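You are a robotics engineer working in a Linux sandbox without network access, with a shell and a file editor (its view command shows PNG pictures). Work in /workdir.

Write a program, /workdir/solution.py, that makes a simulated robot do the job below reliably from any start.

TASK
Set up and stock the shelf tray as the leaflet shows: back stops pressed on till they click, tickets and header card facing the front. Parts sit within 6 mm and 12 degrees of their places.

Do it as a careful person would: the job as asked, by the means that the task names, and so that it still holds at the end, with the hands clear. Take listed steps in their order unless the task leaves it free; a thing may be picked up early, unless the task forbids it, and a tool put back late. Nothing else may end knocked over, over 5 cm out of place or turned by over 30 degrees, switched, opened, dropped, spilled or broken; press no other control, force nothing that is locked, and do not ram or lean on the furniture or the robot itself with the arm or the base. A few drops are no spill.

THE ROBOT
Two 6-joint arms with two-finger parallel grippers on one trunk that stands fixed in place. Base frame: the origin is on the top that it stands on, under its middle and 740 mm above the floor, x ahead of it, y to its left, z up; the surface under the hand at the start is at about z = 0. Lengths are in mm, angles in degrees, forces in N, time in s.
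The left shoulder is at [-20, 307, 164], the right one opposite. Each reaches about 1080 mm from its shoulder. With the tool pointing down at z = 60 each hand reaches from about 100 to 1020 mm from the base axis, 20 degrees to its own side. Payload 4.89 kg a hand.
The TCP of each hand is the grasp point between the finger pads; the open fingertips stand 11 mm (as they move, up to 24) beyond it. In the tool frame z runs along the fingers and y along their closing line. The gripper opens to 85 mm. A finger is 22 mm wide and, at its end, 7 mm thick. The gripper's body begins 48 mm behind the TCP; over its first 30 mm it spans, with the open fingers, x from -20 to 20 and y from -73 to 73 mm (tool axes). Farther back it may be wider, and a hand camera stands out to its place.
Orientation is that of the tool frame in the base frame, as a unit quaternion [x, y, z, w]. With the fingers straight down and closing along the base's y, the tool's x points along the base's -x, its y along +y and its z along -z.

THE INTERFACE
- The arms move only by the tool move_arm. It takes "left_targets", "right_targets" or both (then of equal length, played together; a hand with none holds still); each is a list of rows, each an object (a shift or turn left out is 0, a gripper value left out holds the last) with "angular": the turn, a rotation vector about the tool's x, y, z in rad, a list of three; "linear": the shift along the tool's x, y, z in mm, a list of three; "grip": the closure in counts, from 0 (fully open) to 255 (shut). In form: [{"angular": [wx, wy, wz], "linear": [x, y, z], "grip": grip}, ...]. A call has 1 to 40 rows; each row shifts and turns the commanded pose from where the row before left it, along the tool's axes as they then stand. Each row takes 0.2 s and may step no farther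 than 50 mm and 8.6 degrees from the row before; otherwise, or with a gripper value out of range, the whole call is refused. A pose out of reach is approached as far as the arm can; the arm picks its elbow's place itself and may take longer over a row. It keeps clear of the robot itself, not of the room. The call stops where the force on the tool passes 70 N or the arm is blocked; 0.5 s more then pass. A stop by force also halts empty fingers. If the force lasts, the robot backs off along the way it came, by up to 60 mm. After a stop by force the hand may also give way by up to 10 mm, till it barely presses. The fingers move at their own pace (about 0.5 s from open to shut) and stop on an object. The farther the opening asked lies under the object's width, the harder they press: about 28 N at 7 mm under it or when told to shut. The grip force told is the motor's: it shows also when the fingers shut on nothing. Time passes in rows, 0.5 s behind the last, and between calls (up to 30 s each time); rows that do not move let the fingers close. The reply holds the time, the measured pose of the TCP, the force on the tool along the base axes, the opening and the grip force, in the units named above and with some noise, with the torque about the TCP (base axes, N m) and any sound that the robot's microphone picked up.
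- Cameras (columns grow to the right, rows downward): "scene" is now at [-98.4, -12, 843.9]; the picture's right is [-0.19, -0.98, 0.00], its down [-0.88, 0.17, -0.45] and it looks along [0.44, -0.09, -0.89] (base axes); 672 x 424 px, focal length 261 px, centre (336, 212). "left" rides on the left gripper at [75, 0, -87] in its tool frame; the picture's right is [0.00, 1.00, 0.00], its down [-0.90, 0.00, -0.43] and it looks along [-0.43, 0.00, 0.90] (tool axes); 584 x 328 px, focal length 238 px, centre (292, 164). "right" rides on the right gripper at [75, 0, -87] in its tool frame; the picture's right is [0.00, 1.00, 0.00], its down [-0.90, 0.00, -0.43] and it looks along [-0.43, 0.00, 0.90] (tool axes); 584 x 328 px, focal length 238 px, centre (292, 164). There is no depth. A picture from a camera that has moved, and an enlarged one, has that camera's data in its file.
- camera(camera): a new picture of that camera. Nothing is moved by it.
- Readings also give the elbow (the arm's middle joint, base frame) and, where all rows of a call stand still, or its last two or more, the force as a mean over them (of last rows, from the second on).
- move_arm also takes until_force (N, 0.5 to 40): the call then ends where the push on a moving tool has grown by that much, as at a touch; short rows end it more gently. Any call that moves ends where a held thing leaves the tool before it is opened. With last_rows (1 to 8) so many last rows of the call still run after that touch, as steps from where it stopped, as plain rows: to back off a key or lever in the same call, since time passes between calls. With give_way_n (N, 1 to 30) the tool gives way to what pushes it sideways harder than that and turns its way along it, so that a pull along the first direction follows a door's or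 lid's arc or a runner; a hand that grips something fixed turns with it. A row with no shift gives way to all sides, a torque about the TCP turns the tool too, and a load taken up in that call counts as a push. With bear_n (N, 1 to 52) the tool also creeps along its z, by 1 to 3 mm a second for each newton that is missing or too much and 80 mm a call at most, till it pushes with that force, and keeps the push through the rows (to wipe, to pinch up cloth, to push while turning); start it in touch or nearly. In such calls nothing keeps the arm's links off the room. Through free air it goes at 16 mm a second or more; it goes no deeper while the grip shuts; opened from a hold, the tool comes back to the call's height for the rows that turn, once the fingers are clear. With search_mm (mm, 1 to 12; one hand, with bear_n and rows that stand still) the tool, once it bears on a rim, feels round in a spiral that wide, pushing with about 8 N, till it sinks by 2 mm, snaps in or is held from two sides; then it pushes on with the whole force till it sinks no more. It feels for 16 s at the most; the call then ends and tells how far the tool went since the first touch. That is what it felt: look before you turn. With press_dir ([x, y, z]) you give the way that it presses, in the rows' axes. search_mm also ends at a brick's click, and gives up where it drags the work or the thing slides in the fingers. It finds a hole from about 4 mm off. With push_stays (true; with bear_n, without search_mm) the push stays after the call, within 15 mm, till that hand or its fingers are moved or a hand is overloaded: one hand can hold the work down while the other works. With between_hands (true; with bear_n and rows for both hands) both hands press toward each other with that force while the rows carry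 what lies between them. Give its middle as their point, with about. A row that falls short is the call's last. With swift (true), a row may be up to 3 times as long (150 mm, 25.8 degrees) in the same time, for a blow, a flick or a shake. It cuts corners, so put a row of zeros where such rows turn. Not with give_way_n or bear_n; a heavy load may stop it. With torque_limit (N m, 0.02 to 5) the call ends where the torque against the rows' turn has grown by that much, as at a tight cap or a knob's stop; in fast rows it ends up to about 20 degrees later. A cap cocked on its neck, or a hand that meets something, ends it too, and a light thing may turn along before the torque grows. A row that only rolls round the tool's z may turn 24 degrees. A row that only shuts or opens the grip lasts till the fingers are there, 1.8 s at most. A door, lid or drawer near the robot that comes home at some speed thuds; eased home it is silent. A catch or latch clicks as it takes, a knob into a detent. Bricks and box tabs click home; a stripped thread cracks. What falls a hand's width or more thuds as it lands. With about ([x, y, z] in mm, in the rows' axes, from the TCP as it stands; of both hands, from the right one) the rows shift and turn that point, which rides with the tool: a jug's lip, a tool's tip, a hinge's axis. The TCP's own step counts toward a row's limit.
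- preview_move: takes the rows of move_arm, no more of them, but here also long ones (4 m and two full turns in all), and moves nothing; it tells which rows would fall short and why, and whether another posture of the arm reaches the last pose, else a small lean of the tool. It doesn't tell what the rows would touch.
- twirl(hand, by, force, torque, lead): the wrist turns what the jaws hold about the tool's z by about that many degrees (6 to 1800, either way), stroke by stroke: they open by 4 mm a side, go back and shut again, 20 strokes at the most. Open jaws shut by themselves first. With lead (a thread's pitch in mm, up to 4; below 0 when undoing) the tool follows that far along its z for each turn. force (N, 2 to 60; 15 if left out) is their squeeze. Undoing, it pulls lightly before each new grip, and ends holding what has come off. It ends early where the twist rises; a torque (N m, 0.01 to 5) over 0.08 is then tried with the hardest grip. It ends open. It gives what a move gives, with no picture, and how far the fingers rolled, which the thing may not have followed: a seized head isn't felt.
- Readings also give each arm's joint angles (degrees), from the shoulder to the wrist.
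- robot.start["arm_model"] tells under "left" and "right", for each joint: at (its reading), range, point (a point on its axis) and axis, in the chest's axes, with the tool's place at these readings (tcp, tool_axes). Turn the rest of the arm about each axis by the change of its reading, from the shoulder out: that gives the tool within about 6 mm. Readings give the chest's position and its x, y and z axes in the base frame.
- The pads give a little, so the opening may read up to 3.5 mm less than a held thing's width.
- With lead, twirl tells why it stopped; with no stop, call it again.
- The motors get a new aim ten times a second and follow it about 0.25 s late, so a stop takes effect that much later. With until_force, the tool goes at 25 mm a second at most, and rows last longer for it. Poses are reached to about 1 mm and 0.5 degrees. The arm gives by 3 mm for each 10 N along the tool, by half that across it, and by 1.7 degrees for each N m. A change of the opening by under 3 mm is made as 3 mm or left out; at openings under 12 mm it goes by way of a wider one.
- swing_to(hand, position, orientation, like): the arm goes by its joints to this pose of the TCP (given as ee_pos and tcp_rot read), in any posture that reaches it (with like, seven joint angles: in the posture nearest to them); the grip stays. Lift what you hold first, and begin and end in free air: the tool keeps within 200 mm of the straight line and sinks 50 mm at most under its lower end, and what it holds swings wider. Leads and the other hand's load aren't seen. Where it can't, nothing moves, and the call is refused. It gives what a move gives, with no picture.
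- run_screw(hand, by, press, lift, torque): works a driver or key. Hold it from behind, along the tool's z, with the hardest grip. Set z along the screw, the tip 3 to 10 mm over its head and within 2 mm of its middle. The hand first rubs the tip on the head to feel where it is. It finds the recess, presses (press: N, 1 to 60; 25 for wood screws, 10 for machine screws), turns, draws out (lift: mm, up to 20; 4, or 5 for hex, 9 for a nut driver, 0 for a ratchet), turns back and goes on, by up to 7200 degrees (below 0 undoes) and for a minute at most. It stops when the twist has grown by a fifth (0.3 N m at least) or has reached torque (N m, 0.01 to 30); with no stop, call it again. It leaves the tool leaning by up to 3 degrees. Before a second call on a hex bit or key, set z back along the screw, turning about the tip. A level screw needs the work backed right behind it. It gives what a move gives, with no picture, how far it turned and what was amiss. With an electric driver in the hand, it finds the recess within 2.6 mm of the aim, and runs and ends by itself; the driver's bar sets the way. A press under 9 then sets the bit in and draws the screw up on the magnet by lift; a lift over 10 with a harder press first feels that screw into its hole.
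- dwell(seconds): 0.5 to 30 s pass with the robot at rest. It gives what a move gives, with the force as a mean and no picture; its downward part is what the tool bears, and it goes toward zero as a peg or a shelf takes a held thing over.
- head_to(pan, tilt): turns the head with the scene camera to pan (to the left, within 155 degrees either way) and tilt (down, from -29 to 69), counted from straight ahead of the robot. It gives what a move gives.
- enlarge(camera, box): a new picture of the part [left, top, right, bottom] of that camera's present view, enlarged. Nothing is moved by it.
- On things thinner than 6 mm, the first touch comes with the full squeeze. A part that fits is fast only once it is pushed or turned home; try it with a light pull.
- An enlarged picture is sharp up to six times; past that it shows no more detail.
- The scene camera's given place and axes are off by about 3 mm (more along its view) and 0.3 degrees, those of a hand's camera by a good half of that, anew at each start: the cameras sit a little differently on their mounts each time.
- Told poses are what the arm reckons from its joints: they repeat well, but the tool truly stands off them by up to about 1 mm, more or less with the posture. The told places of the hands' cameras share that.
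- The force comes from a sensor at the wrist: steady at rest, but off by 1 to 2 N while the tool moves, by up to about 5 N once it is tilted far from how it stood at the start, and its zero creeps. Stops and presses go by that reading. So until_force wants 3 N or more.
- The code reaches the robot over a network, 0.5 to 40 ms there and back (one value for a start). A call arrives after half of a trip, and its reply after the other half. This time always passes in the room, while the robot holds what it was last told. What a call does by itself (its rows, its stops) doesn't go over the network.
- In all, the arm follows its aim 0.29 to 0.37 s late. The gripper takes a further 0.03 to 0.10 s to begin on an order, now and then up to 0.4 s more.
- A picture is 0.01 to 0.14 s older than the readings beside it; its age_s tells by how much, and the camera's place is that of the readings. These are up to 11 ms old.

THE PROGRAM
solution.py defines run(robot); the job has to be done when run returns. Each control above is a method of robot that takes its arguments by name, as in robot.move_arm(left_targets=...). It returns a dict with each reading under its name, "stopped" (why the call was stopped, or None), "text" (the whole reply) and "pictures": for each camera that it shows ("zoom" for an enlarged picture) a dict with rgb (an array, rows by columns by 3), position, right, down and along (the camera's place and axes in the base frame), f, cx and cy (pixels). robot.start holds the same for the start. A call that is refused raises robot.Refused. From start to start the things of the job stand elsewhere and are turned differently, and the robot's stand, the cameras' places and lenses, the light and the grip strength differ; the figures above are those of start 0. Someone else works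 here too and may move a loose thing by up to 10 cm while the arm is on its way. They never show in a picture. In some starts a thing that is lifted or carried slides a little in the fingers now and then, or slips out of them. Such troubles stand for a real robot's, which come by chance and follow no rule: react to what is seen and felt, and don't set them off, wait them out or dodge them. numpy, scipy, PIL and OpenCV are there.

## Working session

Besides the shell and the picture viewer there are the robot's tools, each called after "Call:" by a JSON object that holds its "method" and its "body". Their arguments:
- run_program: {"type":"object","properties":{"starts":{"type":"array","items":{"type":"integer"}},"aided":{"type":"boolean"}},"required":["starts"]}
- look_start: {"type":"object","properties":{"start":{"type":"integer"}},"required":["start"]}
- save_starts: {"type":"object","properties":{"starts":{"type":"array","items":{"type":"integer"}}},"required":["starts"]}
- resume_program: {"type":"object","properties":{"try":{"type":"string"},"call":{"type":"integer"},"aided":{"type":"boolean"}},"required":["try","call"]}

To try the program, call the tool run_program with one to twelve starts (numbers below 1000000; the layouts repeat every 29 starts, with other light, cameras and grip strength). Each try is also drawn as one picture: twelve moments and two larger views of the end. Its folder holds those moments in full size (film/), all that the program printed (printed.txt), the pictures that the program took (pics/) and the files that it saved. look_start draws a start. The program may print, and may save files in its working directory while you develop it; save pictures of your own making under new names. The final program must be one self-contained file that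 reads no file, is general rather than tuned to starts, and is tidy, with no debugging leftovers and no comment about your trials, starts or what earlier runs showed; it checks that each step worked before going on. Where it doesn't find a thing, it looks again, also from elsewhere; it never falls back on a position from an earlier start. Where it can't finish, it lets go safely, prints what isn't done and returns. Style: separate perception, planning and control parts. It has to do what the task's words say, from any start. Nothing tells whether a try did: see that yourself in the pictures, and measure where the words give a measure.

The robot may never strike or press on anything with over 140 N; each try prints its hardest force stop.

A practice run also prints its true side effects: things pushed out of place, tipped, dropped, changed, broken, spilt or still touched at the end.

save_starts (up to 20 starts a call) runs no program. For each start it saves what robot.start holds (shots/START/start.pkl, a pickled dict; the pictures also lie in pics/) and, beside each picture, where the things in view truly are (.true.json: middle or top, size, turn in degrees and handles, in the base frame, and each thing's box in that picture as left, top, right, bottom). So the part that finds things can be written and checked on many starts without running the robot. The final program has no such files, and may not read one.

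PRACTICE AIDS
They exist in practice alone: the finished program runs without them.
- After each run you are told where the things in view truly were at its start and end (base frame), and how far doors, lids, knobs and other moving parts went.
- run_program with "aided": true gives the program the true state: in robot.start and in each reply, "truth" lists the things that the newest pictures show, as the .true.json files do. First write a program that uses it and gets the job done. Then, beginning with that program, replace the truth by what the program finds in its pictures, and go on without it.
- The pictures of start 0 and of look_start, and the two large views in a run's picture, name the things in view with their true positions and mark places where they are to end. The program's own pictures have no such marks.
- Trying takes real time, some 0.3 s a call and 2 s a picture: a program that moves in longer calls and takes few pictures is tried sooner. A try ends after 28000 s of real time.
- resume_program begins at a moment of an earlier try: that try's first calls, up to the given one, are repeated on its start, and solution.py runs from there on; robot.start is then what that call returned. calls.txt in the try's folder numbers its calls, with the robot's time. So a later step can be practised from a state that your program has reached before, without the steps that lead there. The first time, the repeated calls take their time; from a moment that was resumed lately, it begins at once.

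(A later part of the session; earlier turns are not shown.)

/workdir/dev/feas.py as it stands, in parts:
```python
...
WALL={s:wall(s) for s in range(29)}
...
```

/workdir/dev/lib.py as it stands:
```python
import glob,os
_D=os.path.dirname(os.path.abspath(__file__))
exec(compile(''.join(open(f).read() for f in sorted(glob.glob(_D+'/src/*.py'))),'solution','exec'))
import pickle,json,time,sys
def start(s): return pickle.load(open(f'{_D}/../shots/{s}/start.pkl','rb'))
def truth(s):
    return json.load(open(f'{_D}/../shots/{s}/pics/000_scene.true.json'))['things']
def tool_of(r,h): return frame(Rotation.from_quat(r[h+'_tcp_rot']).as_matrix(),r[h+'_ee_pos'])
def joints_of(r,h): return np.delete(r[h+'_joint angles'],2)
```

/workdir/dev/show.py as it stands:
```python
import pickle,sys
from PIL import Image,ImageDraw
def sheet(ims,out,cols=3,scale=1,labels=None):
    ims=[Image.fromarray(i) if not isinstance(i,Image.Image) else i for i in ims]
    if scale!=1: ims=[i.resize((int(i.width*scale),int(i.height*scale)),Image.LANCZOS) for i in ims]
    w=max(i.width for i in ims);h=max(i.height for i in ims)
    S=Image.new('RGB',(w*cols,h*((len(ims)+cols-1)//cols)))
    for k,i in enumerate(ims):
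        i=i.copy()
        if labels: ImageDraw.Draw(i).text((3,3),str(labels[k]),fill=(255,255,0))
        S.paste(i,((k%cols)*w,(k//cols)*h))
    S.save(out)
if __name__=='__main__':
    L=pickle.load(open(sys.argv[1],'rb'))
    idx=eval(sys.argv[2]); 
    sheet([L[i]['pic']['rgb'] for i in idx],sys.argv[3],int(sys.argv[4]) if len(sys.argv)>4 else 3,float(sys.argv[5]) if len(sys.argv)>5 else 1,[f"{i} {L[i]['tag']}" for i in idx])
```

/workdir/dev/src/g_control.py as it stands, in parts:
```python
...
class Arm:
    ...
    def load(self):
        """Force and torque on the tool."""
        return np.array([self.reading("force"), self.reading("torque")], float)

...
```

```bash
cd /workdir; cat > dev/p.sh <<'E'
#!/bin/bash
sed -E "s/stopped in row ([0-9]+) \((left|right) hand\): the force on the tool changed by as much as was asked; the commanded pose now lies on the row's line, as far along as the tool got/TOUCH\1/g; s/(TOUCH[0-9]+) TOUCH[0-9]+/\1/; s/ \| *$//" $1/printed.txt
E
for s in 2 3 5 8 10 12 17 26; do echo "#### $s"; dev/p.sh runs/014_start$s | grep -E "SETBACK|SLID|TRUTH|PLATE|stopped|heard: [^s]|tilt [1-9]|short of the seat by ([2-9]|1[0-9])" | cut -c1-260 | head -24; done
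```

```text
#### 2
   short of the seat by 7.8
   short of the seat by 7.7
   short of the seat by 7.7
   in hand: off by [-0.8  0.2  2.7] tilt 3 yaw 0.0 0 SLID
   short of the seat by 7.9
   in hand: off by [-0.   0.1  0. ] tilt 1 yaw 0.0 0 
   short of the seat by 11.8
   short of the seat by 11.6
   short of the seat by 9.0
#218 t468 l follow<travel<put [351.2, 141.9, 174.2] F[0.7, 0.5, 0.0] T[-0.07, 0.14, 0.01] g37.4 stopped in row 9 (left hand): the held thing left the tool; the commanded pose is now the measured one heard: thud | stopped in row 9 (left hand): the held thing le
SETBACK the left arm didn't get through: stopped in row 9 (left hand): the held thing left the tool; the commanded pose is now the measured one
TRUTH {'name': 'purple price ticket', 'centre': [347.0, 179.0, 22.0], 'size': [50.0, 4.0, 32.0], 'yaw': -175.0, 'tilt': 90, 'foot_top_z': [20.0, 24.0]}
#### 3
   short of the seat by 4.9
SETBACK the left arm didn't get through: it fell short
    raise Setback(f"the {self.side} arm didn't get through: {stopped or 'it fell short'}")
    raise Setback(f"the {self.side} arm didn't get through: {stopped or 'it fell short'}")
#### 5
   short of the seat by 9.5
   in hand: off by [ 0.4  0.4 -0.1] tilt 1 yaw 173.0 174 
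#186 t405 r set_gap<pick [306.9, -347.1, 98.0] F[-0.2, 0.7, 4.4] T[-0.07, 0.23, -0.01] g38.0  heard: crack
SETBACK the fingers didn't get hold of the green carton
TRUTH {'name': 'cotton swab carton', 'centre': [307.0, -347.0, 44.0], 'size': [58.0, 42.0, 88.0], 'yaw': -87.0, 'tilt': 0, 'foot_top_z': [0.0, 88.0]}
SETBACK the fingers didn't get hold of the green carton
TRUTH {'name': 'cotton swab carton', 'centre': [307.0, -347.0, 44.0], 'size': [58.0, 42.0, 88.0], 'yaw': -87.0, 'tilt': 0, 'foot_top_z': [0.0, 88.0]}
SETBACK the fingers didn't get hold of the green carton
TRUTH {'name': 'cotton swab carton', 'centre': [307.0, -347.0, 44.0], 'size': [58.0, 42.0, 88.0], 'yaw': -87.0, 'tilt': 0, 'foot_top_z': [0.0, 88.0]}
SETBACK the fingers didn't get hold of the green carton
TRUTH {'name': 'cotton swab carton', 'centre': [307.0, -347.0, 44.0], 'size': [58.0, 42.0, 88.0], 'yaw': -87.0, 'tilt': 0, 'foot_top_z': [0.0, 88.0]}
SETBACK the fingers didn't get hold of the green carton
TRUTH {'name': 'cotton swab carton', 'centre': [307.0, -347.0, 44.0], 'size': [58.0, 42.0, 88.0], 'yaw': -87.0, 'tilt': 0, 'foot_top_z': [0.0, 88.0]}
SETBACK the fingers didn't get hold of the green carton
TRUTH {'name': 'cotton swab carton', 'centre': [307.0, -347.0, 44.0], 'size': [58.0, 42.0, 88.0], 'yaw': -87.0, 'tilt': 0, 'foot_top_z': [0.0, 88.0]}
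   in hand: off by [ 0.9  0.  -0.3] tilt 1 yaw 173.0 174 
   short of the seat by 5.2
   in hand: off by [-0.8 -1.2  0.2] tilt 1 yaw 173.0 173 
   short of the seat by 6.1
   in hand: off by [ 0.3 -0.8 -0.6] tilt 1 yaw 173.0 174 
   short of the seat by 5.0
#### 8
   short of the seat by 5.5
   short of the seat by 4.9
   short of the seat by 11.6
   in hand: off by [-0.2  0.2 14.7] tilt 0 yaw 59.0 60 SLID
   short of the seat by 9.5
   short of the seat by 9.8
#161 t351 l follow<travel<put [474.9, 163.1, 161.2] F[0.2, -0.3, 0.2] T[0.04, 0.02, 0.01] g0.0 stopped in row 6 (left hand): the held thing left the tool; the commanded pose is now the measured one heard: thud | stopped in row 6 (left hand): the held thing lef
SETBACK the left arm didn't get through: stopped in row 6 (left hand): the held thing left the tool; the commanded pose is now the measured one
TRUTH {'name': 'front fence', 'centre': [417.0, 156.0, 11.0], 'size': [226.0, 4.0, 36.0], 'yaw': -105.0, 'tilt': 101, 'foot_top_z': [0.0, 23.0]}
   in hand: off by [ 1.6 -0.4 -0.1] tilt 1 yaw -30.0 -30 
   short of the seat by 4.4
   short of the seat by 3.5
#### 10
   in hand: off by [ 0.2 -0.5 -0.1] tilt 96 yaw -179.0 -179 
#162 t360 l follow<travel<put [158.5, 172.7, 138.0] F[0.5, 0.3, -0.3] T[-0.04, 0.08, -0.02] g0.0 stopped in row 5 (left hand): the held thing left the tool; the commanded pose is now the measured one stopped in row 5 (left hand): the held thing left the tool; 
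SETBACK the left arm didn't get through: stopped in row 5 (left hand): the held thing left the tool; the commanded pose is now the measured one
TRUTH {'name': 'lane divider', 'centre': [175.0, 185.0, 42.0], 'size': [120.0, 4.0, 55.0], 'yaw': 21.0, 'tilt': 9, 'foot_top_z': [8.0, 75.0]}
   in hand: off by [-0.1  0.3  0. ] tilt 6 yaw 87.0 87 
   short of the seat by 5.7
SETBACK MOVED [154.  247.   35.5] {'name': 'lane divider', 'centre': [159.0, 256.0, 36.0], 'size': [120.0, 4.0, 55.0], 'yaw': 23.0, 'tilt': 0, 'foot_top_z': [8.0, 63.0]}
TRUTH {'name': 'lane divider', 'centre': [159.0, 256.0, 36.0], 'size': [120.0, 4.0, 55.0], 'yaw': 23.0, 'tilt': 0, 'foot_top_z': [8.0, 63.0]}
#### 12
#53 t116 l descend<put [284.9, -269.7, 83.9] F[-0.5, 0.1, 0.1] T[-0.02, -0.09, -0.01] g8.0 TOUCH11 hardest press of base, trunk or arm so far: 59 N | stopped in row 11 (left hand): the force on the tool changed by as much as was asked; the commanded pose now l
   short of the seat by 5.0
#69 t155 r descend<put [249.2, -204.2, 82.1] F[0.1, 1.1, 0.7] T[-0.07, -0.03, -0.01] g8.0 TOUCH12 hardest press of base, trunk or arm so far: 59 N | stopped in row 12 (right hand): the force on the tool changed by as much as was asked; the commanded pose now l
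#70 t158 r descend<put [249.6, -203.7, 80.8] F[-0.7, 1.0, 1.0] T[-0.09, -0.08, 0.01] g8.0 TOUCH16 heard: snap | hardest press of base, trunk or arm so far: 59 N | stopped in row 16 (right hand): the force on the tool changed by as much as was asked; the comman
#84 t183 r descend<put [214.5, -139.0, 81.0] F[-0.1, 0.5, 0.7] T[-0.06, -0.05, -0.01] g8.0 TOUCH13 hardest press of base, trunk or arm so far: 59 N | stopped in row 13 (right hand): the force on the tool changed by as much as was asked; the commanded pose now 
#85 t187 r descend<put [214.2, -138.9, 79.9] F[-0.4, 0.1, 0.9] T[-0.08, -0.03, 0.02] g8.0 TOUCH16 heard: snap | hardest press of base, trunk or arm so far: 59 N | stopped in row 16 (right hand): the force on the tool changed by as much as was asked; the comman
#99 t215 r descend<put [275.6, -316.6, 69.2] F[-0.1, 0.9, 0.8] T[-0.12, -0.06, 0.0] g4.0 TOUCH16 hardest press of base, trunk or arm so far: 59 N | stopped in row 16 (right hand): the force on the tool changed by as much as was asked; the commanded pose now li
#112 t241 r descend<put [241.3, -250.6, 68.5] F[0.0, 0.6, 0.0] T[-0.07, -0.04, 0.04] g4.0 TOUCH16 hardest press of base, trunk or arm so far: 59 N | stopped in row 16 (right hand): the force on the tool changed by as much as was asked; the commanded pose now l
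#125 t267 r descend<put [205.6, -186.1, 68.5] F[-0.4, 0.5, 0.6] T[-0.08, -0.06, 0.01] g4.0 TOUCH16 hardest press of base, trunk or arm so far: 59 N | stopped in row 16 (right hand): the force on the tool changed by as much as was asked; the commanded pose now 
   in hand: off by [-1.7 -0.5 11.8] tilt 0 yaw 28.0 28 SLID
#138 t290 r descend<put [169.6, -121.2, 90.2] F[-0.4, 0.2, -0.4] T[-0.14, -0.05, -0.01] g4.0 TOUCH9 hardest press of base, trunk or arm so far: 59 N | stopped in row 9 (right hand): the force on the tool changed by as much as was asked; the commanded pose now 
   short of the seat by 9.8
#151 t315 r descend<put [304.4, -174.3, 55.0] F[0.0, -0.1, 0.4] T[0.1, 0.03, 0.01] g4.0 TOUCH16 hardest press of base, trunk or arm so far: 59 N | stopped in row 16 (right hand): the force on the tool changed by as much as was asked; the commanded pose now lie
#164 t340 r descend<put [314.6, -254.1, 108.4] F[-0.5, 0.7, 1.0] T[-0.09, -0.04, -0.02] g39.9 TOUCH8 hardest press of base, trunk or arm so far: 59 N | stopped in row 8 (right hand): the force on the tool changed by as much as was asked; the commanded pose now
#177 t367 r descend<put [279.5, -188.5, 109.7] F[-0.8, 0.0, 1.2] T[0.02, -0.11, 0.0] g39.7 TOUCH8 hardest press of base, trunk or arm so far: 59 N | stopped in row 8 (right hand): the force on the tool changed by as much as was asked; the commanded pose now li
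SETBACK the fingers didn't get hold of the red carton
    raise Setback(f"the {self.side} arm didn't get through: {stopped or 'it fell short'}")
#### 17
   in hand: off by [-0.2 -0.2  4.4] tilt 0 yaw -88.0 -88 SLID
   in hand: off by [-0.5 -0.4 -0.2] tilt 96 yaw -131.0 -131 
   short of the seat by 5.7
   in hand: off by [-0.1 -0.1  5.4] tilt 0 yaw -88.0 -88 SLID
   short of the seat by 5.5
   short of the seat by 9.6
SETBACK MOVED [ 187. -371.   44.] {'name': 'mini liner carton', 'centre': [191.0, -377.0, 44.0], 'size': [58.0, 42.0, 88.0], 'yaw': 175.0, 'tilt': 0, 'foot_top_z': [0.0, 88.0]}
TRUTH {'name': 'mini liner carton', 'centre': [191.0, -377.0, 44.0], 'size': [58.0, 42.0, 88.0], 'yaw': 175.0, 'tilt': 0, 'foot_top_z': [0.0, 88.0]}
   in hand: off by [-0.2 -0.4  4.5] tilt 0 yaw 92.0 92 SLID
   short of the seat by 4.0
   in hand: off by [-0.4 -0.5  2.4] tilt 0 yaw 91.0 91 SLID
   short of the seat by 5.5
   in hand: off by [-0.4  0.3  4.6] tilt 0 yaw 91.0 92 SLID
   short of the seat by 20.2
#### 26
   short of the seat by 19.7
   short of the seat by 4.3
   in hand: off by [ 0.6 -0.4  0.5] tilt 96 yaw -11.0 -10 
   in hand: off by [-1.5  0.1  3.4] tilt 4 yaw -123.0 -123 SLID
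   short of the seat by 7.2
   short of the seat by 3.5
#254 t551 l follow<travel<put [277.9, -202.8, 153.2] F[-0.8, 0.0, -0.8] T[0.04, -0.11, -0.02] g38.0 stopped in row 5 (left hand): the held thing left the tool; the commanded pose is now the measured one stopped in row 5 (left hand): the held thing left the too
SETBACK the left arm didn't get through: stopped in row 5 (left hand): the held thing left the tool; the commanded pose is now the measured one
TRUTH {'name': 'purple price ticket', 'centre': [278.0, -203.0, 24.0], 'size': [50.0, 4.0, 32.0], 'yaw': -94.0, 'tilt': 0, 'foot_top_z': [8.0, 40.0]}
   short of the seat by 4.4
```

```bash
cd /workdir; echo "### 3"; dev/p.sh runs/014_start3 | grep -B14 -m1 SETBACK | cut -c1-250; echo "### 12";  dev/p.sh runs/014_start12 | grep -B6 -m1 "hardest" | cut -c1-250; dev/p.sh runs/014_start12 | grep -B6 -m1 SETBACK | cut -c1-200; echo "### 5"; dev/p.sh runs/014_start5 | grep -B5 -A1 -m1 "crack" | cut -c1-250
python3 - <<'E'
import pickle,numpy as np
for s in (2,3,5,8,10,12,17,26):
    L=pickle.load(open(f'runs/014_start{s}/log.pkl','rb'))['log']
    last={}
    print('##',s,'grip forces',sorted({round(e['state'][e['side']+'_grasp_force']) for e in L if e['name']=='move_arm' and e['tag'].startswith('set_gap<pick')}))
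    for e in L:
        for t in e['truth'] or []:
            if 'carton' in t['name'] or 'holder' in t['name'] or 'plate' in t['name'] or 'rack' in t['name'] or 'leaf' in t['name']:
                k=t['name']; c=np.array(t['centre'])
                if k in last and np.linalg.norm(c-last[k][0])>2 and c[2]<50 and last[k][0][2]<50 and 'box' not in k: print('  moved',k,last[k],'->',c,t['yaw'],e['n'],e['tag'])
                last[k]=(c,t['yaw'],e['n'])
E
```

```text
### 3
#61 t136 l descend<pick [421.9, 179.1, 69.3] F[0.6, -0.1, 0.4] T[0.03, 0.09, 0.01] g20.7  
#62 t137 l set_gap<pick [422.1, 179.1, 69.2] F[0.9, -0.4, 0.0] T[0.07, 0.14, 0.01] g8.1  
#63 t139 l follow<go<rise<pick [422.5, 178.8, 98.8] F[0.7, -0.5, -0.7] T[0.09, 0.1, -0.01] g8.1  
#65 t143 l follow<travel<put [257.6, -104.6, 115.6] F[0.4, -0.3, -0.2] T[0.05, 0.05, 0.02] g8.1  
   in hand: off by [-0.3  0.4 -0.6] tilt 0 yaw -49.0 -49 
#67 t145 l descend<put [258.4, -104.1, 95.5] F[-0.1, 0.1, 0.4] T[-0.02, -0.01, 0.02] g8.1  
#68 t148 l descend<put [256.8, -104.3, 82.5] F[-0.3, -0.6, 1.2] T[0.05, 0.05, 0.01] g8.1 TOUCH13
   short of the seat by 1.4
#69 t153 l descend<put [256.3, -104.7, 80.8] F[-0.2, -0.4, 0.7] T[-0.03, 0.13, 0.02] g8.1 TOUCH17 heard: snap | TOUCH17
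#70 t154 l put [256.4, -104.7, 80.8] F[-3.0, -1.9, 0.7] T[-0.1, 0.2, 0.04] g8.1  
#71 t155 l set_gap<put [256.4, -104.7, 80.8] F[0.3, -0.1, 0.3] T[0.02, 0.04, 0.01] g14.1  
#72 t158 l follow<go<rise<put [257.6, -103.8, 160.3] F[0.3, -0.2, -0.4] T[0.04, 0.05, 0.0] g14.1  
== CARRY orange back stop right cost 7.9 from [ 95. 148.   8.] to [480.  180.   35.9] -120 None
#74 t163 l follow<travel<pick [-25.0, -2.9, 611.1] F[0.9, 0.4, 0.1] T[-0.06, 0.12, 0.01] g14.1  
SETBACK the left arm didn't get through: it fell short
### 12
#1 t5 l follow<survey [356.1, 285.8, 686.8] F[-0.4, -0.1, -0.1] T[0.01, -0.06, -0.02] g85.3  
#2 t10 r follow<survey [355.6, -286.1, 686.3] F[-0.1, 0.1, -0.7] T[0.0, -0.03, -0.01] g85.3  
#10 t13 l follow<travel<survey [330.2, 320.3, 400.0] F[-0.5, -0.1, 0.6] T[0.01, -0.11, 0.0] g85.3  
#12 t15 l follow<travel<survey [329.6, 199.5, 400.4] F[-0.6, 0.2, -0.4] T[-0.04, -0.08, 0.0] g85.3  
#14 t21 l follow<travel<survey [301.4, 100.3, 400.3] F[0.3, 0.7, -0.3] T[-0.09, 0.04, -0.06] g85.3  the left forearm leant on something, up to 59 N | hardest press of base, trunk or arm so far: 59 N
#178 t368 r set_gap<put [279.4, -188.5, 109.6] F[-0.7, -0.2, 0.5] T[0.01, -0.12, -0.01] g48.3  hardest press of base, trunk or arm so far: 59 N
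#179 t370 r follow<go<rise<put [279.2, -188.5, 189.0] F[-0.2, 0.6, -0.4] T[-0.1, -0.05, 0.0] g48.3  hardest press of base, trunk or arm so far: 59 N
== CARRY red carton right cost 6.9 from [ 117. -601.   44.] to [450. -30.  44.] 120 None
#181 t375 r follow<travel<pick [117.5, -600.5, 172.9] F[-0.4, 0.3, -0.5] T[-0.04, -0.05, -0.01] g70.3  hardest press of base, trunk or arm so far: 59 N
#183 t379 r descend<pick [116.9, -601.5, 116.7] F[-1.0, 0.1, 0.4] T[-0.02, -0.18, -0.01] g70.3  hardest press of base, trunk or arm so far: 59 N
#184 t380 r set_gap<pick [116.9, -601.5, 116.6] F[-0.8, 0.2, 0.4] T[-0.03, -0.14, -0.02] g45.6  hardest press of base, trunk or arm so far: 59 N
SETBACK the fingers didn't get hold of the red carton
### 5
#180 t392 r set_gap<put [360.7, 91.8, 108.1] F[-0.1, 0.3, 0.7] T[-0.02, 0.02, 0.01] g48.1  
#181 t395 r follow<go<rise<put [360.7, 91.7, 188.6] F[0.8, 0.1, -0.5] T[0.01, 0.12, -0.03] g48.1  
== CARRY green carton right cost 3.0 from [ 307. -347.   44.] to [288.2  99.5  56. ] -6 1
#183 t399 r follow<travel<pick [308.1, -346.9, 184.8] F[0.7, 1.0, 0.6] T[-0.14, 0.12, 0.01] g55.3  
#185 t404 r descend<pick [307.2, -347.1, 97.1] F[0.1, 0.0, 0.1] T[-0.01, 0.05, 0.02] g55.3  
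#186 t405 r set_gap<pick [306.9, -347.1, 98.0] F[-0.2, 0.7, 4.4] T[-0.07, 0.23, -0.01] g38.0  heard: crack
SETBACK the fingers didn't get hold of the green carton
## 2 grip forces [33, 37, 40, 41]
## 3 grip forces [34]
  moved fabric plaster carton (array([ 170., -321.,   44.]), -147.0, 16) -> [ 205. -345.   44.] -132.0 17 follow<travel<survey
## 5 grip forces [36, 39, 40, 42, 43, 44]
## 8 grip forces [26, 29, 30]
## 10 grip forces [40, 43, 44]
  moved cotton swab carton (array([  -3., -235.,   44.]), -178.0, 18) -> [ -22. -235.   44.] 178.0 19 follow<travel<survey
  moved cotton swab carton (array([ -22., -235.,   44.]), 178.0, 20) -> [ -31. -236.   44.] 180.0 21 follow<travel<survey
  moved cotton swab carton (array([ -31., -235.,   44.]), 179.0, 34) -> [ -35. -236.   44.] -180.0 35 follow<travel<calibrate
  moved cotton swab carton (array([ -35., -235.,   44.]), -180.0, 100) -> [ -37. -236.   44.] 180.0 101 follow<travel<pick
## 12 grip forces [0, 34, 35, 38, 39]
## 17 grip forces [20, 21, 23, 24]
  moved mini liner carton (array([ 187., -371.,   44.]), 174.0, 16) -> [ 191. -377.   44.] 175.0 17 follow<travel<survey
## 26 grip forces [25, 26, 28, 29]
```

```bash
cd /workdir/dev; python3 - <<'E'
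from lib import *
for s,ns in ((3,(15,17)),(10,(15,17,19,21,33,35,99,101)),(17,(15,17)),(12,(12,14))):
    L=pickle.load(open(f'../runs/014_start{s}/log.pkl','rb'))['log']
    for e in L:
        if e['n'] in ns: print(s,e['n'],e['tag'],joints_of(e['state'],'left'),joints_of(e['state'],'right'), e['state']['left_elbow'])
E
ls ../runs/014_start10/film ../runs/014_start10/pics | head -60; python3 -c "
from feas import *; print(WALL)"
```

```text
3 15 take<survey [  39.7  -20.1  102.8   94.4   99.7 -141.4] [ 0.  -0.1 30.2 30.1 90.   0.1] [-57.0, 508.2, 563.0]
3 17 follow<travel<survey [44.7 -0.1 30.1 29.9 89.8 -0.6] [-39.7 -22.   97.7  64.2  99.3 -38.5] [54.0, 416.1, 589.1]
10 15 take<survey [  39.6  -20.1  102.6   94.    99.6 -141.3] [ 0.  0. 30. 30. 90.  0.] [-56.9, 507.0, 563.0]
10 17 follow<travel<survey [29.9  0.  30.  29.8 89.9 -0.4] [-39.5 -22.   97.9  64.5  99.4 -38.8] [57.2, 413.9, 589.0]
10 19 follow<travel<survey [29.9  0.  30.  29.8 89.9 -0.4] [ 13.9 -14.3  92.1  63.4  86.5  13.3] [57.2, 413.9, 589.0]
10 21 follow<travel<survey [29.9  0.  30.  29.8 89.9 -0.4] [  39.3  -20.1  102.6   94.2   99.2 -141.6] [57.2, 413.9, 589.0]
10 33 set_gap<calibrate [ 48.3  -0.7 124.3 123.6  89.9 138.3] [ 0.1  0.  30.1 30.  90.   0.2] [51.0, 418.9, 589.1]
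10 35 follow<travel<calibrate [29.8  0.  30.1 30.  90.  -0.3] [  51.1   -3.1  110.3  107.1   90.  -128.8] [56.2, 414.1, 589.0]
10 99 take<put [ 48.4  -3.2 121.9 118.9  90.2  45.7] [-0.3  0.1 29.8 29.9 89.8 -0.2] [38.9, 433.2, 588.0]
10 101 follow<travel<pick [30.   0.  30.  29.9 90.   0.3] [ 69.2  49.1  53.1 102.3  90.  -21.9] [57.1, 413.8, 589.1]
17 15 take<survey [  39.5  -20.1  102.6   94.2   99.4 -141.3] [ 0.1  0.  30.1 30.1 90.2  0.1] [-57.0, 507.9, 563.0]
17 17 follow<travel<survey [29.8 -0.3 30.5 30.2 89.9 -0.5] [-39.7 -22.   97.9  64.3  99.2 -38.8] [54.9, 415.0, 589.1]
12 12 follow<travel<survey [ 14.  -14.2  91.9  63.2  86.6  13.6] [ 0.  -0.1 30.2 30.1 90.   0. ] [-42.9, 438.0, 576.0]
12 14 follow<travel<survey [  42.1  -15.5   97.7   86.8  104.1 -108.3] [ 0.  -0.1 30.2 30.1 90.   0. ] [-29.2, 491.0, 573.9]
../runs/014_start10/film:
00_0s.png
01_21s.png
02_39s.png
03_66s.png
04_100s.png
05_126s.png
06_161s.png
07_197s.png
08_250s.png
09_313s.png
10_363s.png
11_407s.png

../runs/014_start10/pics:
000_left.json
000_left.png
000_right.json
000_right.png
000_scene.json
000_scene.png
004_scene.json
004_scene.png
005_zoom.json
005_zoom.png
006_zoom.json
006_zoom.png
007_zoom.json
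007_zoom.png
008_zoom.json
008_zoom.png
009_zoom.json
009_zoom.png
010_zoom.json
010_zoom.png
012_left.json
012_left.png
015_left.json
015_left.png
018_left.json
018_left.png
022_right.json
022_right.png
025_right.json
025_right.png
028_right.json
028_right.png
034_left.json
034_left.png
036_left.json
036_left.png
039_left.json
039_left.png
041_left.json
041_left.png
048_right.json
048_right.png
050_right.json
050_right.png
053_right.json
{0: np.float64(535.0), 1: np.float64(740.0), 2: np.float64(685.0), 3: np.float64(635.0), 4: np.float64(830.0), 5: np.float64(825.0), 6: np.float64(770.0), 7: np.float64(640.0), 8: np.float64(940.0), 9: np.float64(635.0), 10: np.float64(730.0), 11: np.float64(790.0), 12: np.float64(545.0), 13: np.float64(935.0), 14: np.float64(840.0), 15: np.float64(630.0), 16: np.float64(745.0), 17: np.float64(725.0), 18: np.float64(735.0), 19: np.float64(930.0), 20: np.float64(825.0), 21: np.float64(945.0), 22: np.float64(735.0), 23: np.float64(780.0), 24: np.float64(780.0), 25: np.float64(635.0), 26: np.float64(945.0), 27: np.float64(730.0), 28: np.float64(735.0)}
```

View /workdir/runs/014_start10/film.png

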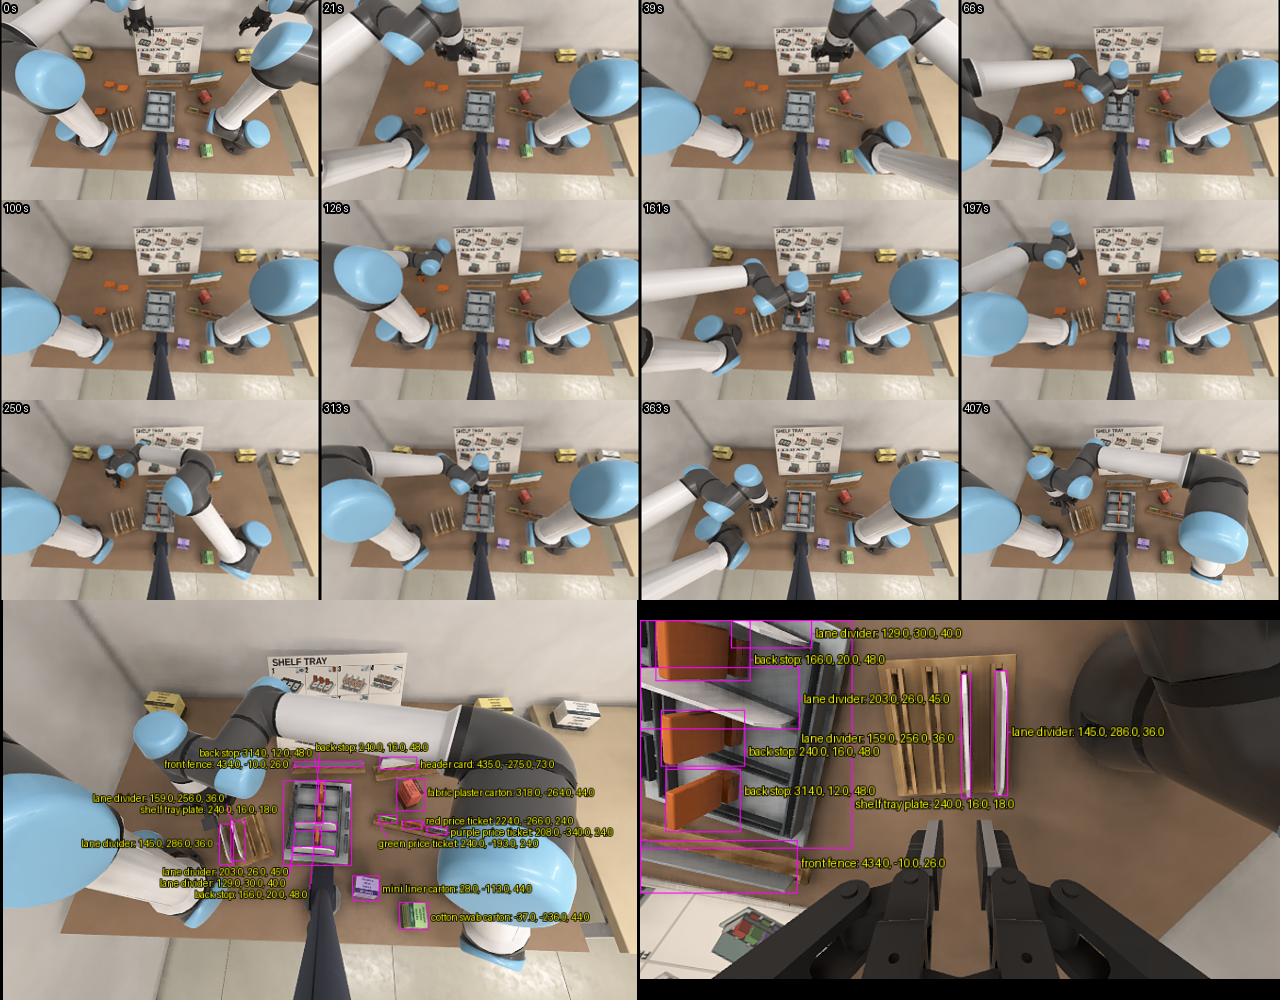

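```bash
cd /workdir/dev; cat >> lib.py <<'E'
from PIL import Image
def load_run(name):
    """log entries with pictures attached lazily"""
    d=f'{_D}/../runs/{name}'; R=pickle.load(open(d+'/log.pkl','rb'))
    files=sorted(f for f in glob.glob(d+'/pics/*.png') if not os.path.basename(f).startswith('000_'))
    P=[e for e in R['log'] if 'pic' in e]
    if len(files)==len(P):
        for e,f in zip(P,files): e['file']=f
    else:
        for e,f in zip(P,files): e['file']=f
        print('picture count differs',len(files),len(P))
    R['pics']=P
    return R
def pic(e):
    p=dict(e['pic']); p['rgb']=np.array(Image.open(e['file']).convert('RGB')); return p
E
python3 - <<'E'
from lib import *
from show import sheet
R=load_run('014_start8')
P=[e for e in R['pics'] if 'file' in e]
print(len(P),[(e['n'],e['tag'][5:14]) for e in P if 'find_spot' in e['tag']])
Q=[e for e in P if 'find_spot' in e['tag']]
sel=[Q[i] for i in (0,4,5,6,7,8,9,-4,-1)]
sheet([pic(e)['rgb'] for e in sel],'/tmp/a.png',3,1.1,[e['n'] for e in sel])
E
cd ..; dev/p.sh runs/014_start8 | grep -E "CARRY|in hand|short" | cut -c1-120 | head -40
```

```text
86 [(51, 'find_spot'), (66, 'find_spot'), (82, 'find_spot'), (95, 'find_spot'), (110, 'find_spot'), (123, 'find_spot'), (136, 'find_spot'), (149, 'find_spot'), (174, 'find_spot'), (188, 'find_spot'), (202, 'find_spot'), (215, 'find_spot'), (229, 'find_spot'), (242, 'find_spot'), (256, 'find_spot')]
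== CARRY orange back stop left cost 0.8 from [306. 569.  36.] to [203.1 230.2  47.9] -30 0
   in hand: off by [ 0.4  0.3 -0.4] tilt 0 yaw -31.0 -30 
   short of the seat by 5.5
== CARRY orange back stop left cost 0.8 from [399. 601.  36.] to [267.2 193.   47.9] -30 1
   in hand: off by [0.5 0.8 0.1] tilt 0 yaw -30.0 -30 
   short of the seat by 4.9
== CARRY orange back stop right cost 9.8 from [192. 551.   8.] to [570.  330.   35.9] 180 None
   in hand: off by [ 1.2 -0.7  0.9] tilt 0 yaw 179.0 179 
   short of the seat by 11.6
== CARRY orange back stop left cost 0.6 from [570. 330.  36.] to [331.3 155.8  47.9] 150 2
   in hand: off by [-0.  -0.7 -0.5] tilt 0 yaw 149.0 150 
   short of the seat by 1.1
== CARRY white divider left cost 5.4 from [418. 403.  36.] to [175.  255.7  39.5] 60 0
   in hand: off by [-0.2  0.2 14.7] tilt 0 yaw 59.0 60 SLID
   short of the seat by 0.4
== CARRY white divider left cost 2.3 from [416. 437.  36.] to [239.1 218.5  39.5] 60 1
   in hand: off by [-1.5  0.  -0.3] tilt 0 yaw 60.0 60 
   short of the seat by 9.5
== CARRY white divider left cost 2.3 from [415. 471.  36.] to [303.2 181.3  39.5] 60 2
   in hand: off by [-0.8  0.7  0.2] tilt 0 yaw 59.0 60 
   short of the seat by -0.2
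== CARRY white divider left cost 1.2 from [413. 505.  36.] to [367.3 144.1  39.5] 60 3
   in hand: off by [-1.2  1.1 -0.1] tilt 0 yaw 59.0 60 
   short of the seat by 9.8
== CARRY grey fence left cost 2.4 from [477. 164.  26.] to [235.8 138.9  30. ] -30 0
== CARRY purple carton left cost 2.8 from [ 56. 104.  44.] to [186.2 201.2  56. ] 150 0
   in hand: off by [-1.   0.7  0.2] tilt 0 yaw 149.0 150 
   short of the seat by -0.1
== CARRY green carton right cost 2.9 from [ 102. -140.   44.] to [250.3 164.   56. ] 150 1
   in hand: off by [ 0.6 -0.3  0. ] tilt 0 yaw 150.0 150 
   short of the seat by 0.0
== CARRY red carton left cost 2.8 from [364. -28.  44.] to [314.4 126.8  56. ] -30 2
   in hand: off by [-0.2 -0.4 -0.4] tilt 0 yaw -30.0 -30 
   short of the seat by -0.3
== CARRY purple ticket left cost 2.9 from [ 276. -171.   24.] to [159.8 155.7  28. ] -30 0
   in hand: off by [ 1.6 -0.4 -0.1] tilt 1 yaw -30.0 -30 
   short of the seat by 4.4
== CARRY green ticket right cost 2.7 from [241. -25.  24.] to [223.9 118.5  28. ] -30 1
   in hand: off by [-0.  -0.2 -0.5] tilt 0 yaw -30.0 -30 
   short of the seat by 3.5
```

View /tmp/a.png

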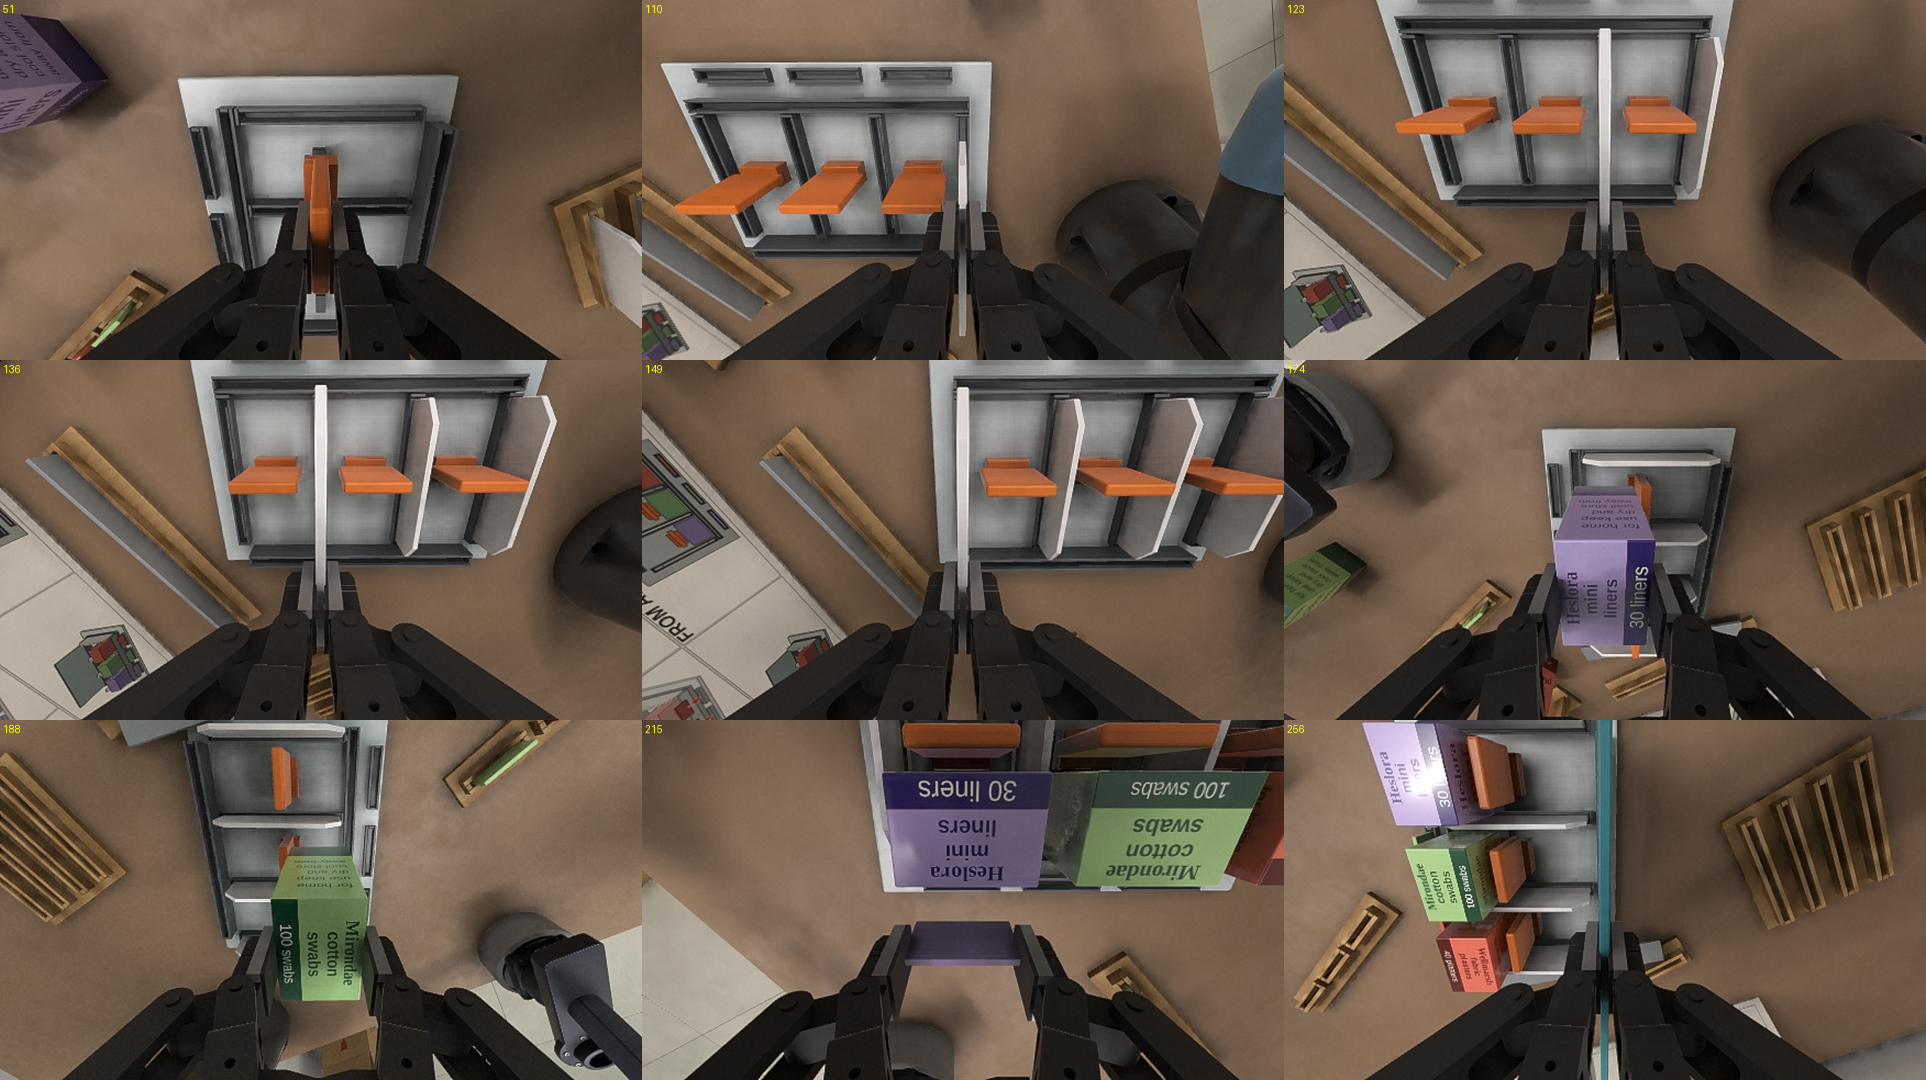

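```bash
cd /workdir; dev/p.sh runs/014_start2 | sed -n '/CARRY/,$p' | head -52 | cut -c1-170; python3 - <<'E'
import pickle
for s in (2,3,5,8,10,12,17,26):
    R=pickle.load(open(f'runs/014_start{s}/log.pkl','rb')); print(s,R['errors']['left'].round(2),R['errors']['right'].round(2))
E
```

```text
== CARRY orange back stop left cost 0.5 from [416. 347.  36.] to [329.2  24.4  47.9] -90 0
#43 t94 r follow<travel<pick [248.8, -156.4, 686.6] F[0.8, 0.2, -0.3] T[-0.05, 0.12, 0.01] g85.0  
#44 t99 l follow<travel<pick [417.1, 347.2, 158.0] F[0.5, -0.4, 0.2] T[0.06, 0.07, 0.01] g20.7  
#46 t103 l descend<pick [416.5, 346.1, 68.4] F[0.6, -0.7, 0.2] T[0.1, 0.09, 0.0] g20.7  
#47 t105 l set_gap<pick [416.4, 346.1, 68.3] F[0.0, -0.6, -0.1] T[0.09, 0.01, 0.01] g8.2  
#48 t107 l follow<go<rise<pick [416.2, 346.3, 98.9] F[-0.1, -0.9, -1.0] T[0.12, -0.01, -0.01] g8.2  
#50 t111 l follow<travel<put [329.4, 24.3, 114.2] F[0.0, 0.1, 0.2] T[-0.01, -0.01, 0.01] g8.2  
   in hand: off by [-0.3  1.1 -0.1] tilt 0 yaw -90.0 -90 
#52 t113 l descend<put [329.2, 23.2, 94.1] F[0.5, -0.6, -0.2] T[0.09, 0.06, 0.0] g8.2  
#53 t116 l descend<put [329.7, 22.9, 88.0] F[0.0, -0.2, 0.7] T[0.04, 0.01, -0.01] g8.2 TOUCH8
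   short of the seat by 7.8
#54 t120 l descend<put [330.6, 22.7, 88.0] F[-0.6, -0.4, 0.9] T[0.03, 0.01, 0.01] g8.2 TOUCH17
#55 t120 l put [329.5, 22.8, 88.0] F[0.1, -0.6, 0.0] T[0.07, 0.02, 0.0] g8.2  
#56 t121 l set_gap<put [329.5, 22.8, 87.9] F[0.3, -0.4, -0.4] T[0.05, 0.04, 0.01] g13.7  
#57 t124 l follow<go<rise<put [329.6, 23.5, 167.8] F[0.3, 0.0, -1.1] T[-0.01, 0.04, -0.02] g13.7  
== CARRY orange back stop left cost 0.6 from [234. 259.  36.] to [329.1 -49.7  47.9] -90 1
#59 t127 l follow<travel<pick [234.0, 258.7, 157.8] F[0.8, -0.6, -0.1] T[0.09, 0.12, 0.01] g20.7  
#61 t131 l descend<pick [234.7, 259.2, 67.5] F[0.4, -0.3, -0.2] T[0.05, 0.06, -0.01] g20.7  
#62 t132 l set_gap<pick [234.6, 259.2, 67.4] F[0.2, 0.1, -0.1] T[-0.01, 0.04, -0.01] g8.2  
#63 t134 l follow<go<rise<pick [234.3, 259.2, 97.5] F[0.1, -0.7, -0.9] T[0.09, 0.02, -0.02] g8.2  
#65 t139 l follow<travel<put [329.0, -49.9, 115.0] F[0.4, -1.0, 0.0] T[0.14, 0.05, 0.01] g8.2  
   in hand: off by [ 0.2  1.5 -0.4] tilt 0 yaw -90.0 -90 
#67 t141 l descend<put [329.8, -49.2, 93.4] F[0.3, -0.2, 0.1] T[0.02, 0.06, 0.01] g8.2  
#68 t143 l descend<put [329.6, -49.0, 87.0] F[0.3, -0.2, 1.1] T[0.02, 0.06, 0.01] g8.2 TOUCH9
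   short of the seat by 7.7
#69 t147 l descend<put [330.6, -49.4, 86.9] F[0.0, -0.1, 1.7] T[0.01, 0.03, 0.01] g8.2 TOUCH18
#70 t148 l put [329.6, -48.8, 86.8] F[0.4, -0.2, 0.0] T[0.03, 0.06, 0.0] g8.2  
#71 t149 l set_gap<put [329.6, -48.8, 86.8] F[0.9, -0.5, 0.2] T[0.06, 0.12, 0.01] g13.7  
#72 t152 l follow<go<rise<put [329.8, -48.9, 166.3] F[0.2, -0.2, -0.8] T[0.02, 0.05, -0.01] g13.7  
== CARRY orange back stop right cost 1.1 from [243. 326.  36.] to [ 329.  -123.8   47.9] -90 2
#74 t157 l follow<travel<pick [248.6, 156.7, 686.2] F[0.6, -0.4, -0.4] T[0.04, 0.1, 0.0] g13.7  
#75 t165 r follow<travel<pick [244.0, 326.7, 158.6] F[0.0, -0.7, 0.2] T[0.09, 0.0, 0.03] g20.3  
#77 t170 r descend<pick [244.2, 326.2, 67.7] F[0.4, -0.2, 1.5] T[0.02, 0.06, 0.02] g20.3  
#78 t171 r set_gap<pick [244.2, 326.1, 67.7] F[0.0, 0.4, 1.1] T[-0.06, 0.0, 0.02] g8.2  
#79 t173 r follow<go<rise<pick [244.1, 325.8, 97.7] F[0.5, 0.7, -0.1] T[-0.11, 0.05, 0.01] g8.2  
#81 t179 r follow<travel<put [330.1, -123.0, 114.5] F[0.5, 0.1, 0.0] T[-0.04, 0.07, 0.02] g8.2  
   in hand: off by [ 0.3 -1.3 -0.2] tilt 0 yaw -90.0 -90 
#83 t181 r descend<put [330.5, -124.3, 93.2] F[0.3, 0.3, -0.1] T[-0.07, 0.06, 0.02] g8.2  
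#84 t183 r descend<put [330.4, -124.3, 87.3] F[-0.1, -0.1, 0.6] T[-0.02, 0.01, 0.02] g8.2 TOUCH8
   short of the seat by 7.7
#85 t187 r descend<put [331.4, -123.7, 87.1] F[-0.2, 0.2, 1.1] T[-0.03, 0.07, 0.01] g8.2 TOUCH17
#86 t188 r put [330.2, -123.8, 87.0] F[0.4, -0.5, -0.3] T[0.05, 0.07, 0.01] g8.2  
#87 t189 r set_gap<put [330.3, -124.2, 86.8] F[0.6, 0.0, 0.3] T[-0.03, 0.11, 0.02] g13.7  
#88 t191 r follow<go<rise<put [330.2, -124.5, 166.9] F[-0.7, 0.3, 0.1] T[-0.05, -0.11, -0.01] g13.7  
== CARRY white divider left cost 2.0 from [357. 268.  36.] to [337.2  61.4  39.5] 0 0
#90 t197 r follow<travel<pick [248.7, -156.9, 686.4] F[0.0, 0.2, -0.1] T[-0.03, -0.01, 0.01] g13.7  
#91 t201 l follow<travel<pick [381.7, 270.4, 155.3] F[0.5, -0.2, 0.1] T[0.03, 0.09, 0.0] g16.8  
#93 t206 l descend<pick [379.6, 270.1, 66.1] F[0.4, -0.3, 0.0] T[0.03, 0.07, 0.01] g16.8  
#94 t207 l set_gap<pick [379.6, 270.1, 66.1] F[0.3, -0.1, 0.3] T[0.01, 0.05, 0.02] g3.9  
#95 t209 l follow<go<rise<pick [379.7, 270.2, 96.1] F[-0.2, 0.0, -1.0] T[0.01, -0.03, -0.01] g3.9  
#97 t212 l follow<travel<put [358.9, 61.0, 159.3] F[-0.2, -0.1, -0.8] T[0.0, -0.02, 0.0] g3.9  
   in hand: off by [-0.8  0.2  2.7] tilt 3 yaw 0.0 0 SLID
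2 [-0.24 -2.17 -3.72  0.06 -0.01 -0.  ] [ 0.53  0.06 -0.98 -0.27 -0.12 -0.02]
3 [-1.52  1.51 -1.04 -0.05 -0.08 -0.07] [ 0.78  0.27  0.12 -0.07  0.19  0.05]
5 [ 0.33  2.43 -1.48  0.31  0.03  0.1 ] [ 0.78 -0.97  1.34 -0.18 -0.08 -0.03]
8 [ 0.56  0.46  2.73 -0.28 -0.04 -0.02] [-0.01 -0.16 -2.6  -0.13  0.14  0.1 ]
10 [-2.43 -0.76 -0.53 -0.28  0.07  0.06] [-0.33  0.52  0.18 -0.26  0.18  0.04]
12 [ 1.27  1.45  1.67 -0.17  0.07  0.02] [ 0.59  1.82 -0.79  0.3   0.04  0.02]
17 [ 0.37 -1.29 -2.02 -0.19  0.05  0.03] [ 0.71  0.18 -2.24  0.03  0.   -0.01]
26 [-2.35 -0.53  1.65  0.03  0.1   0.08] [-0.18 -0.06 -1.12  0.1   0.24  0.08]
```

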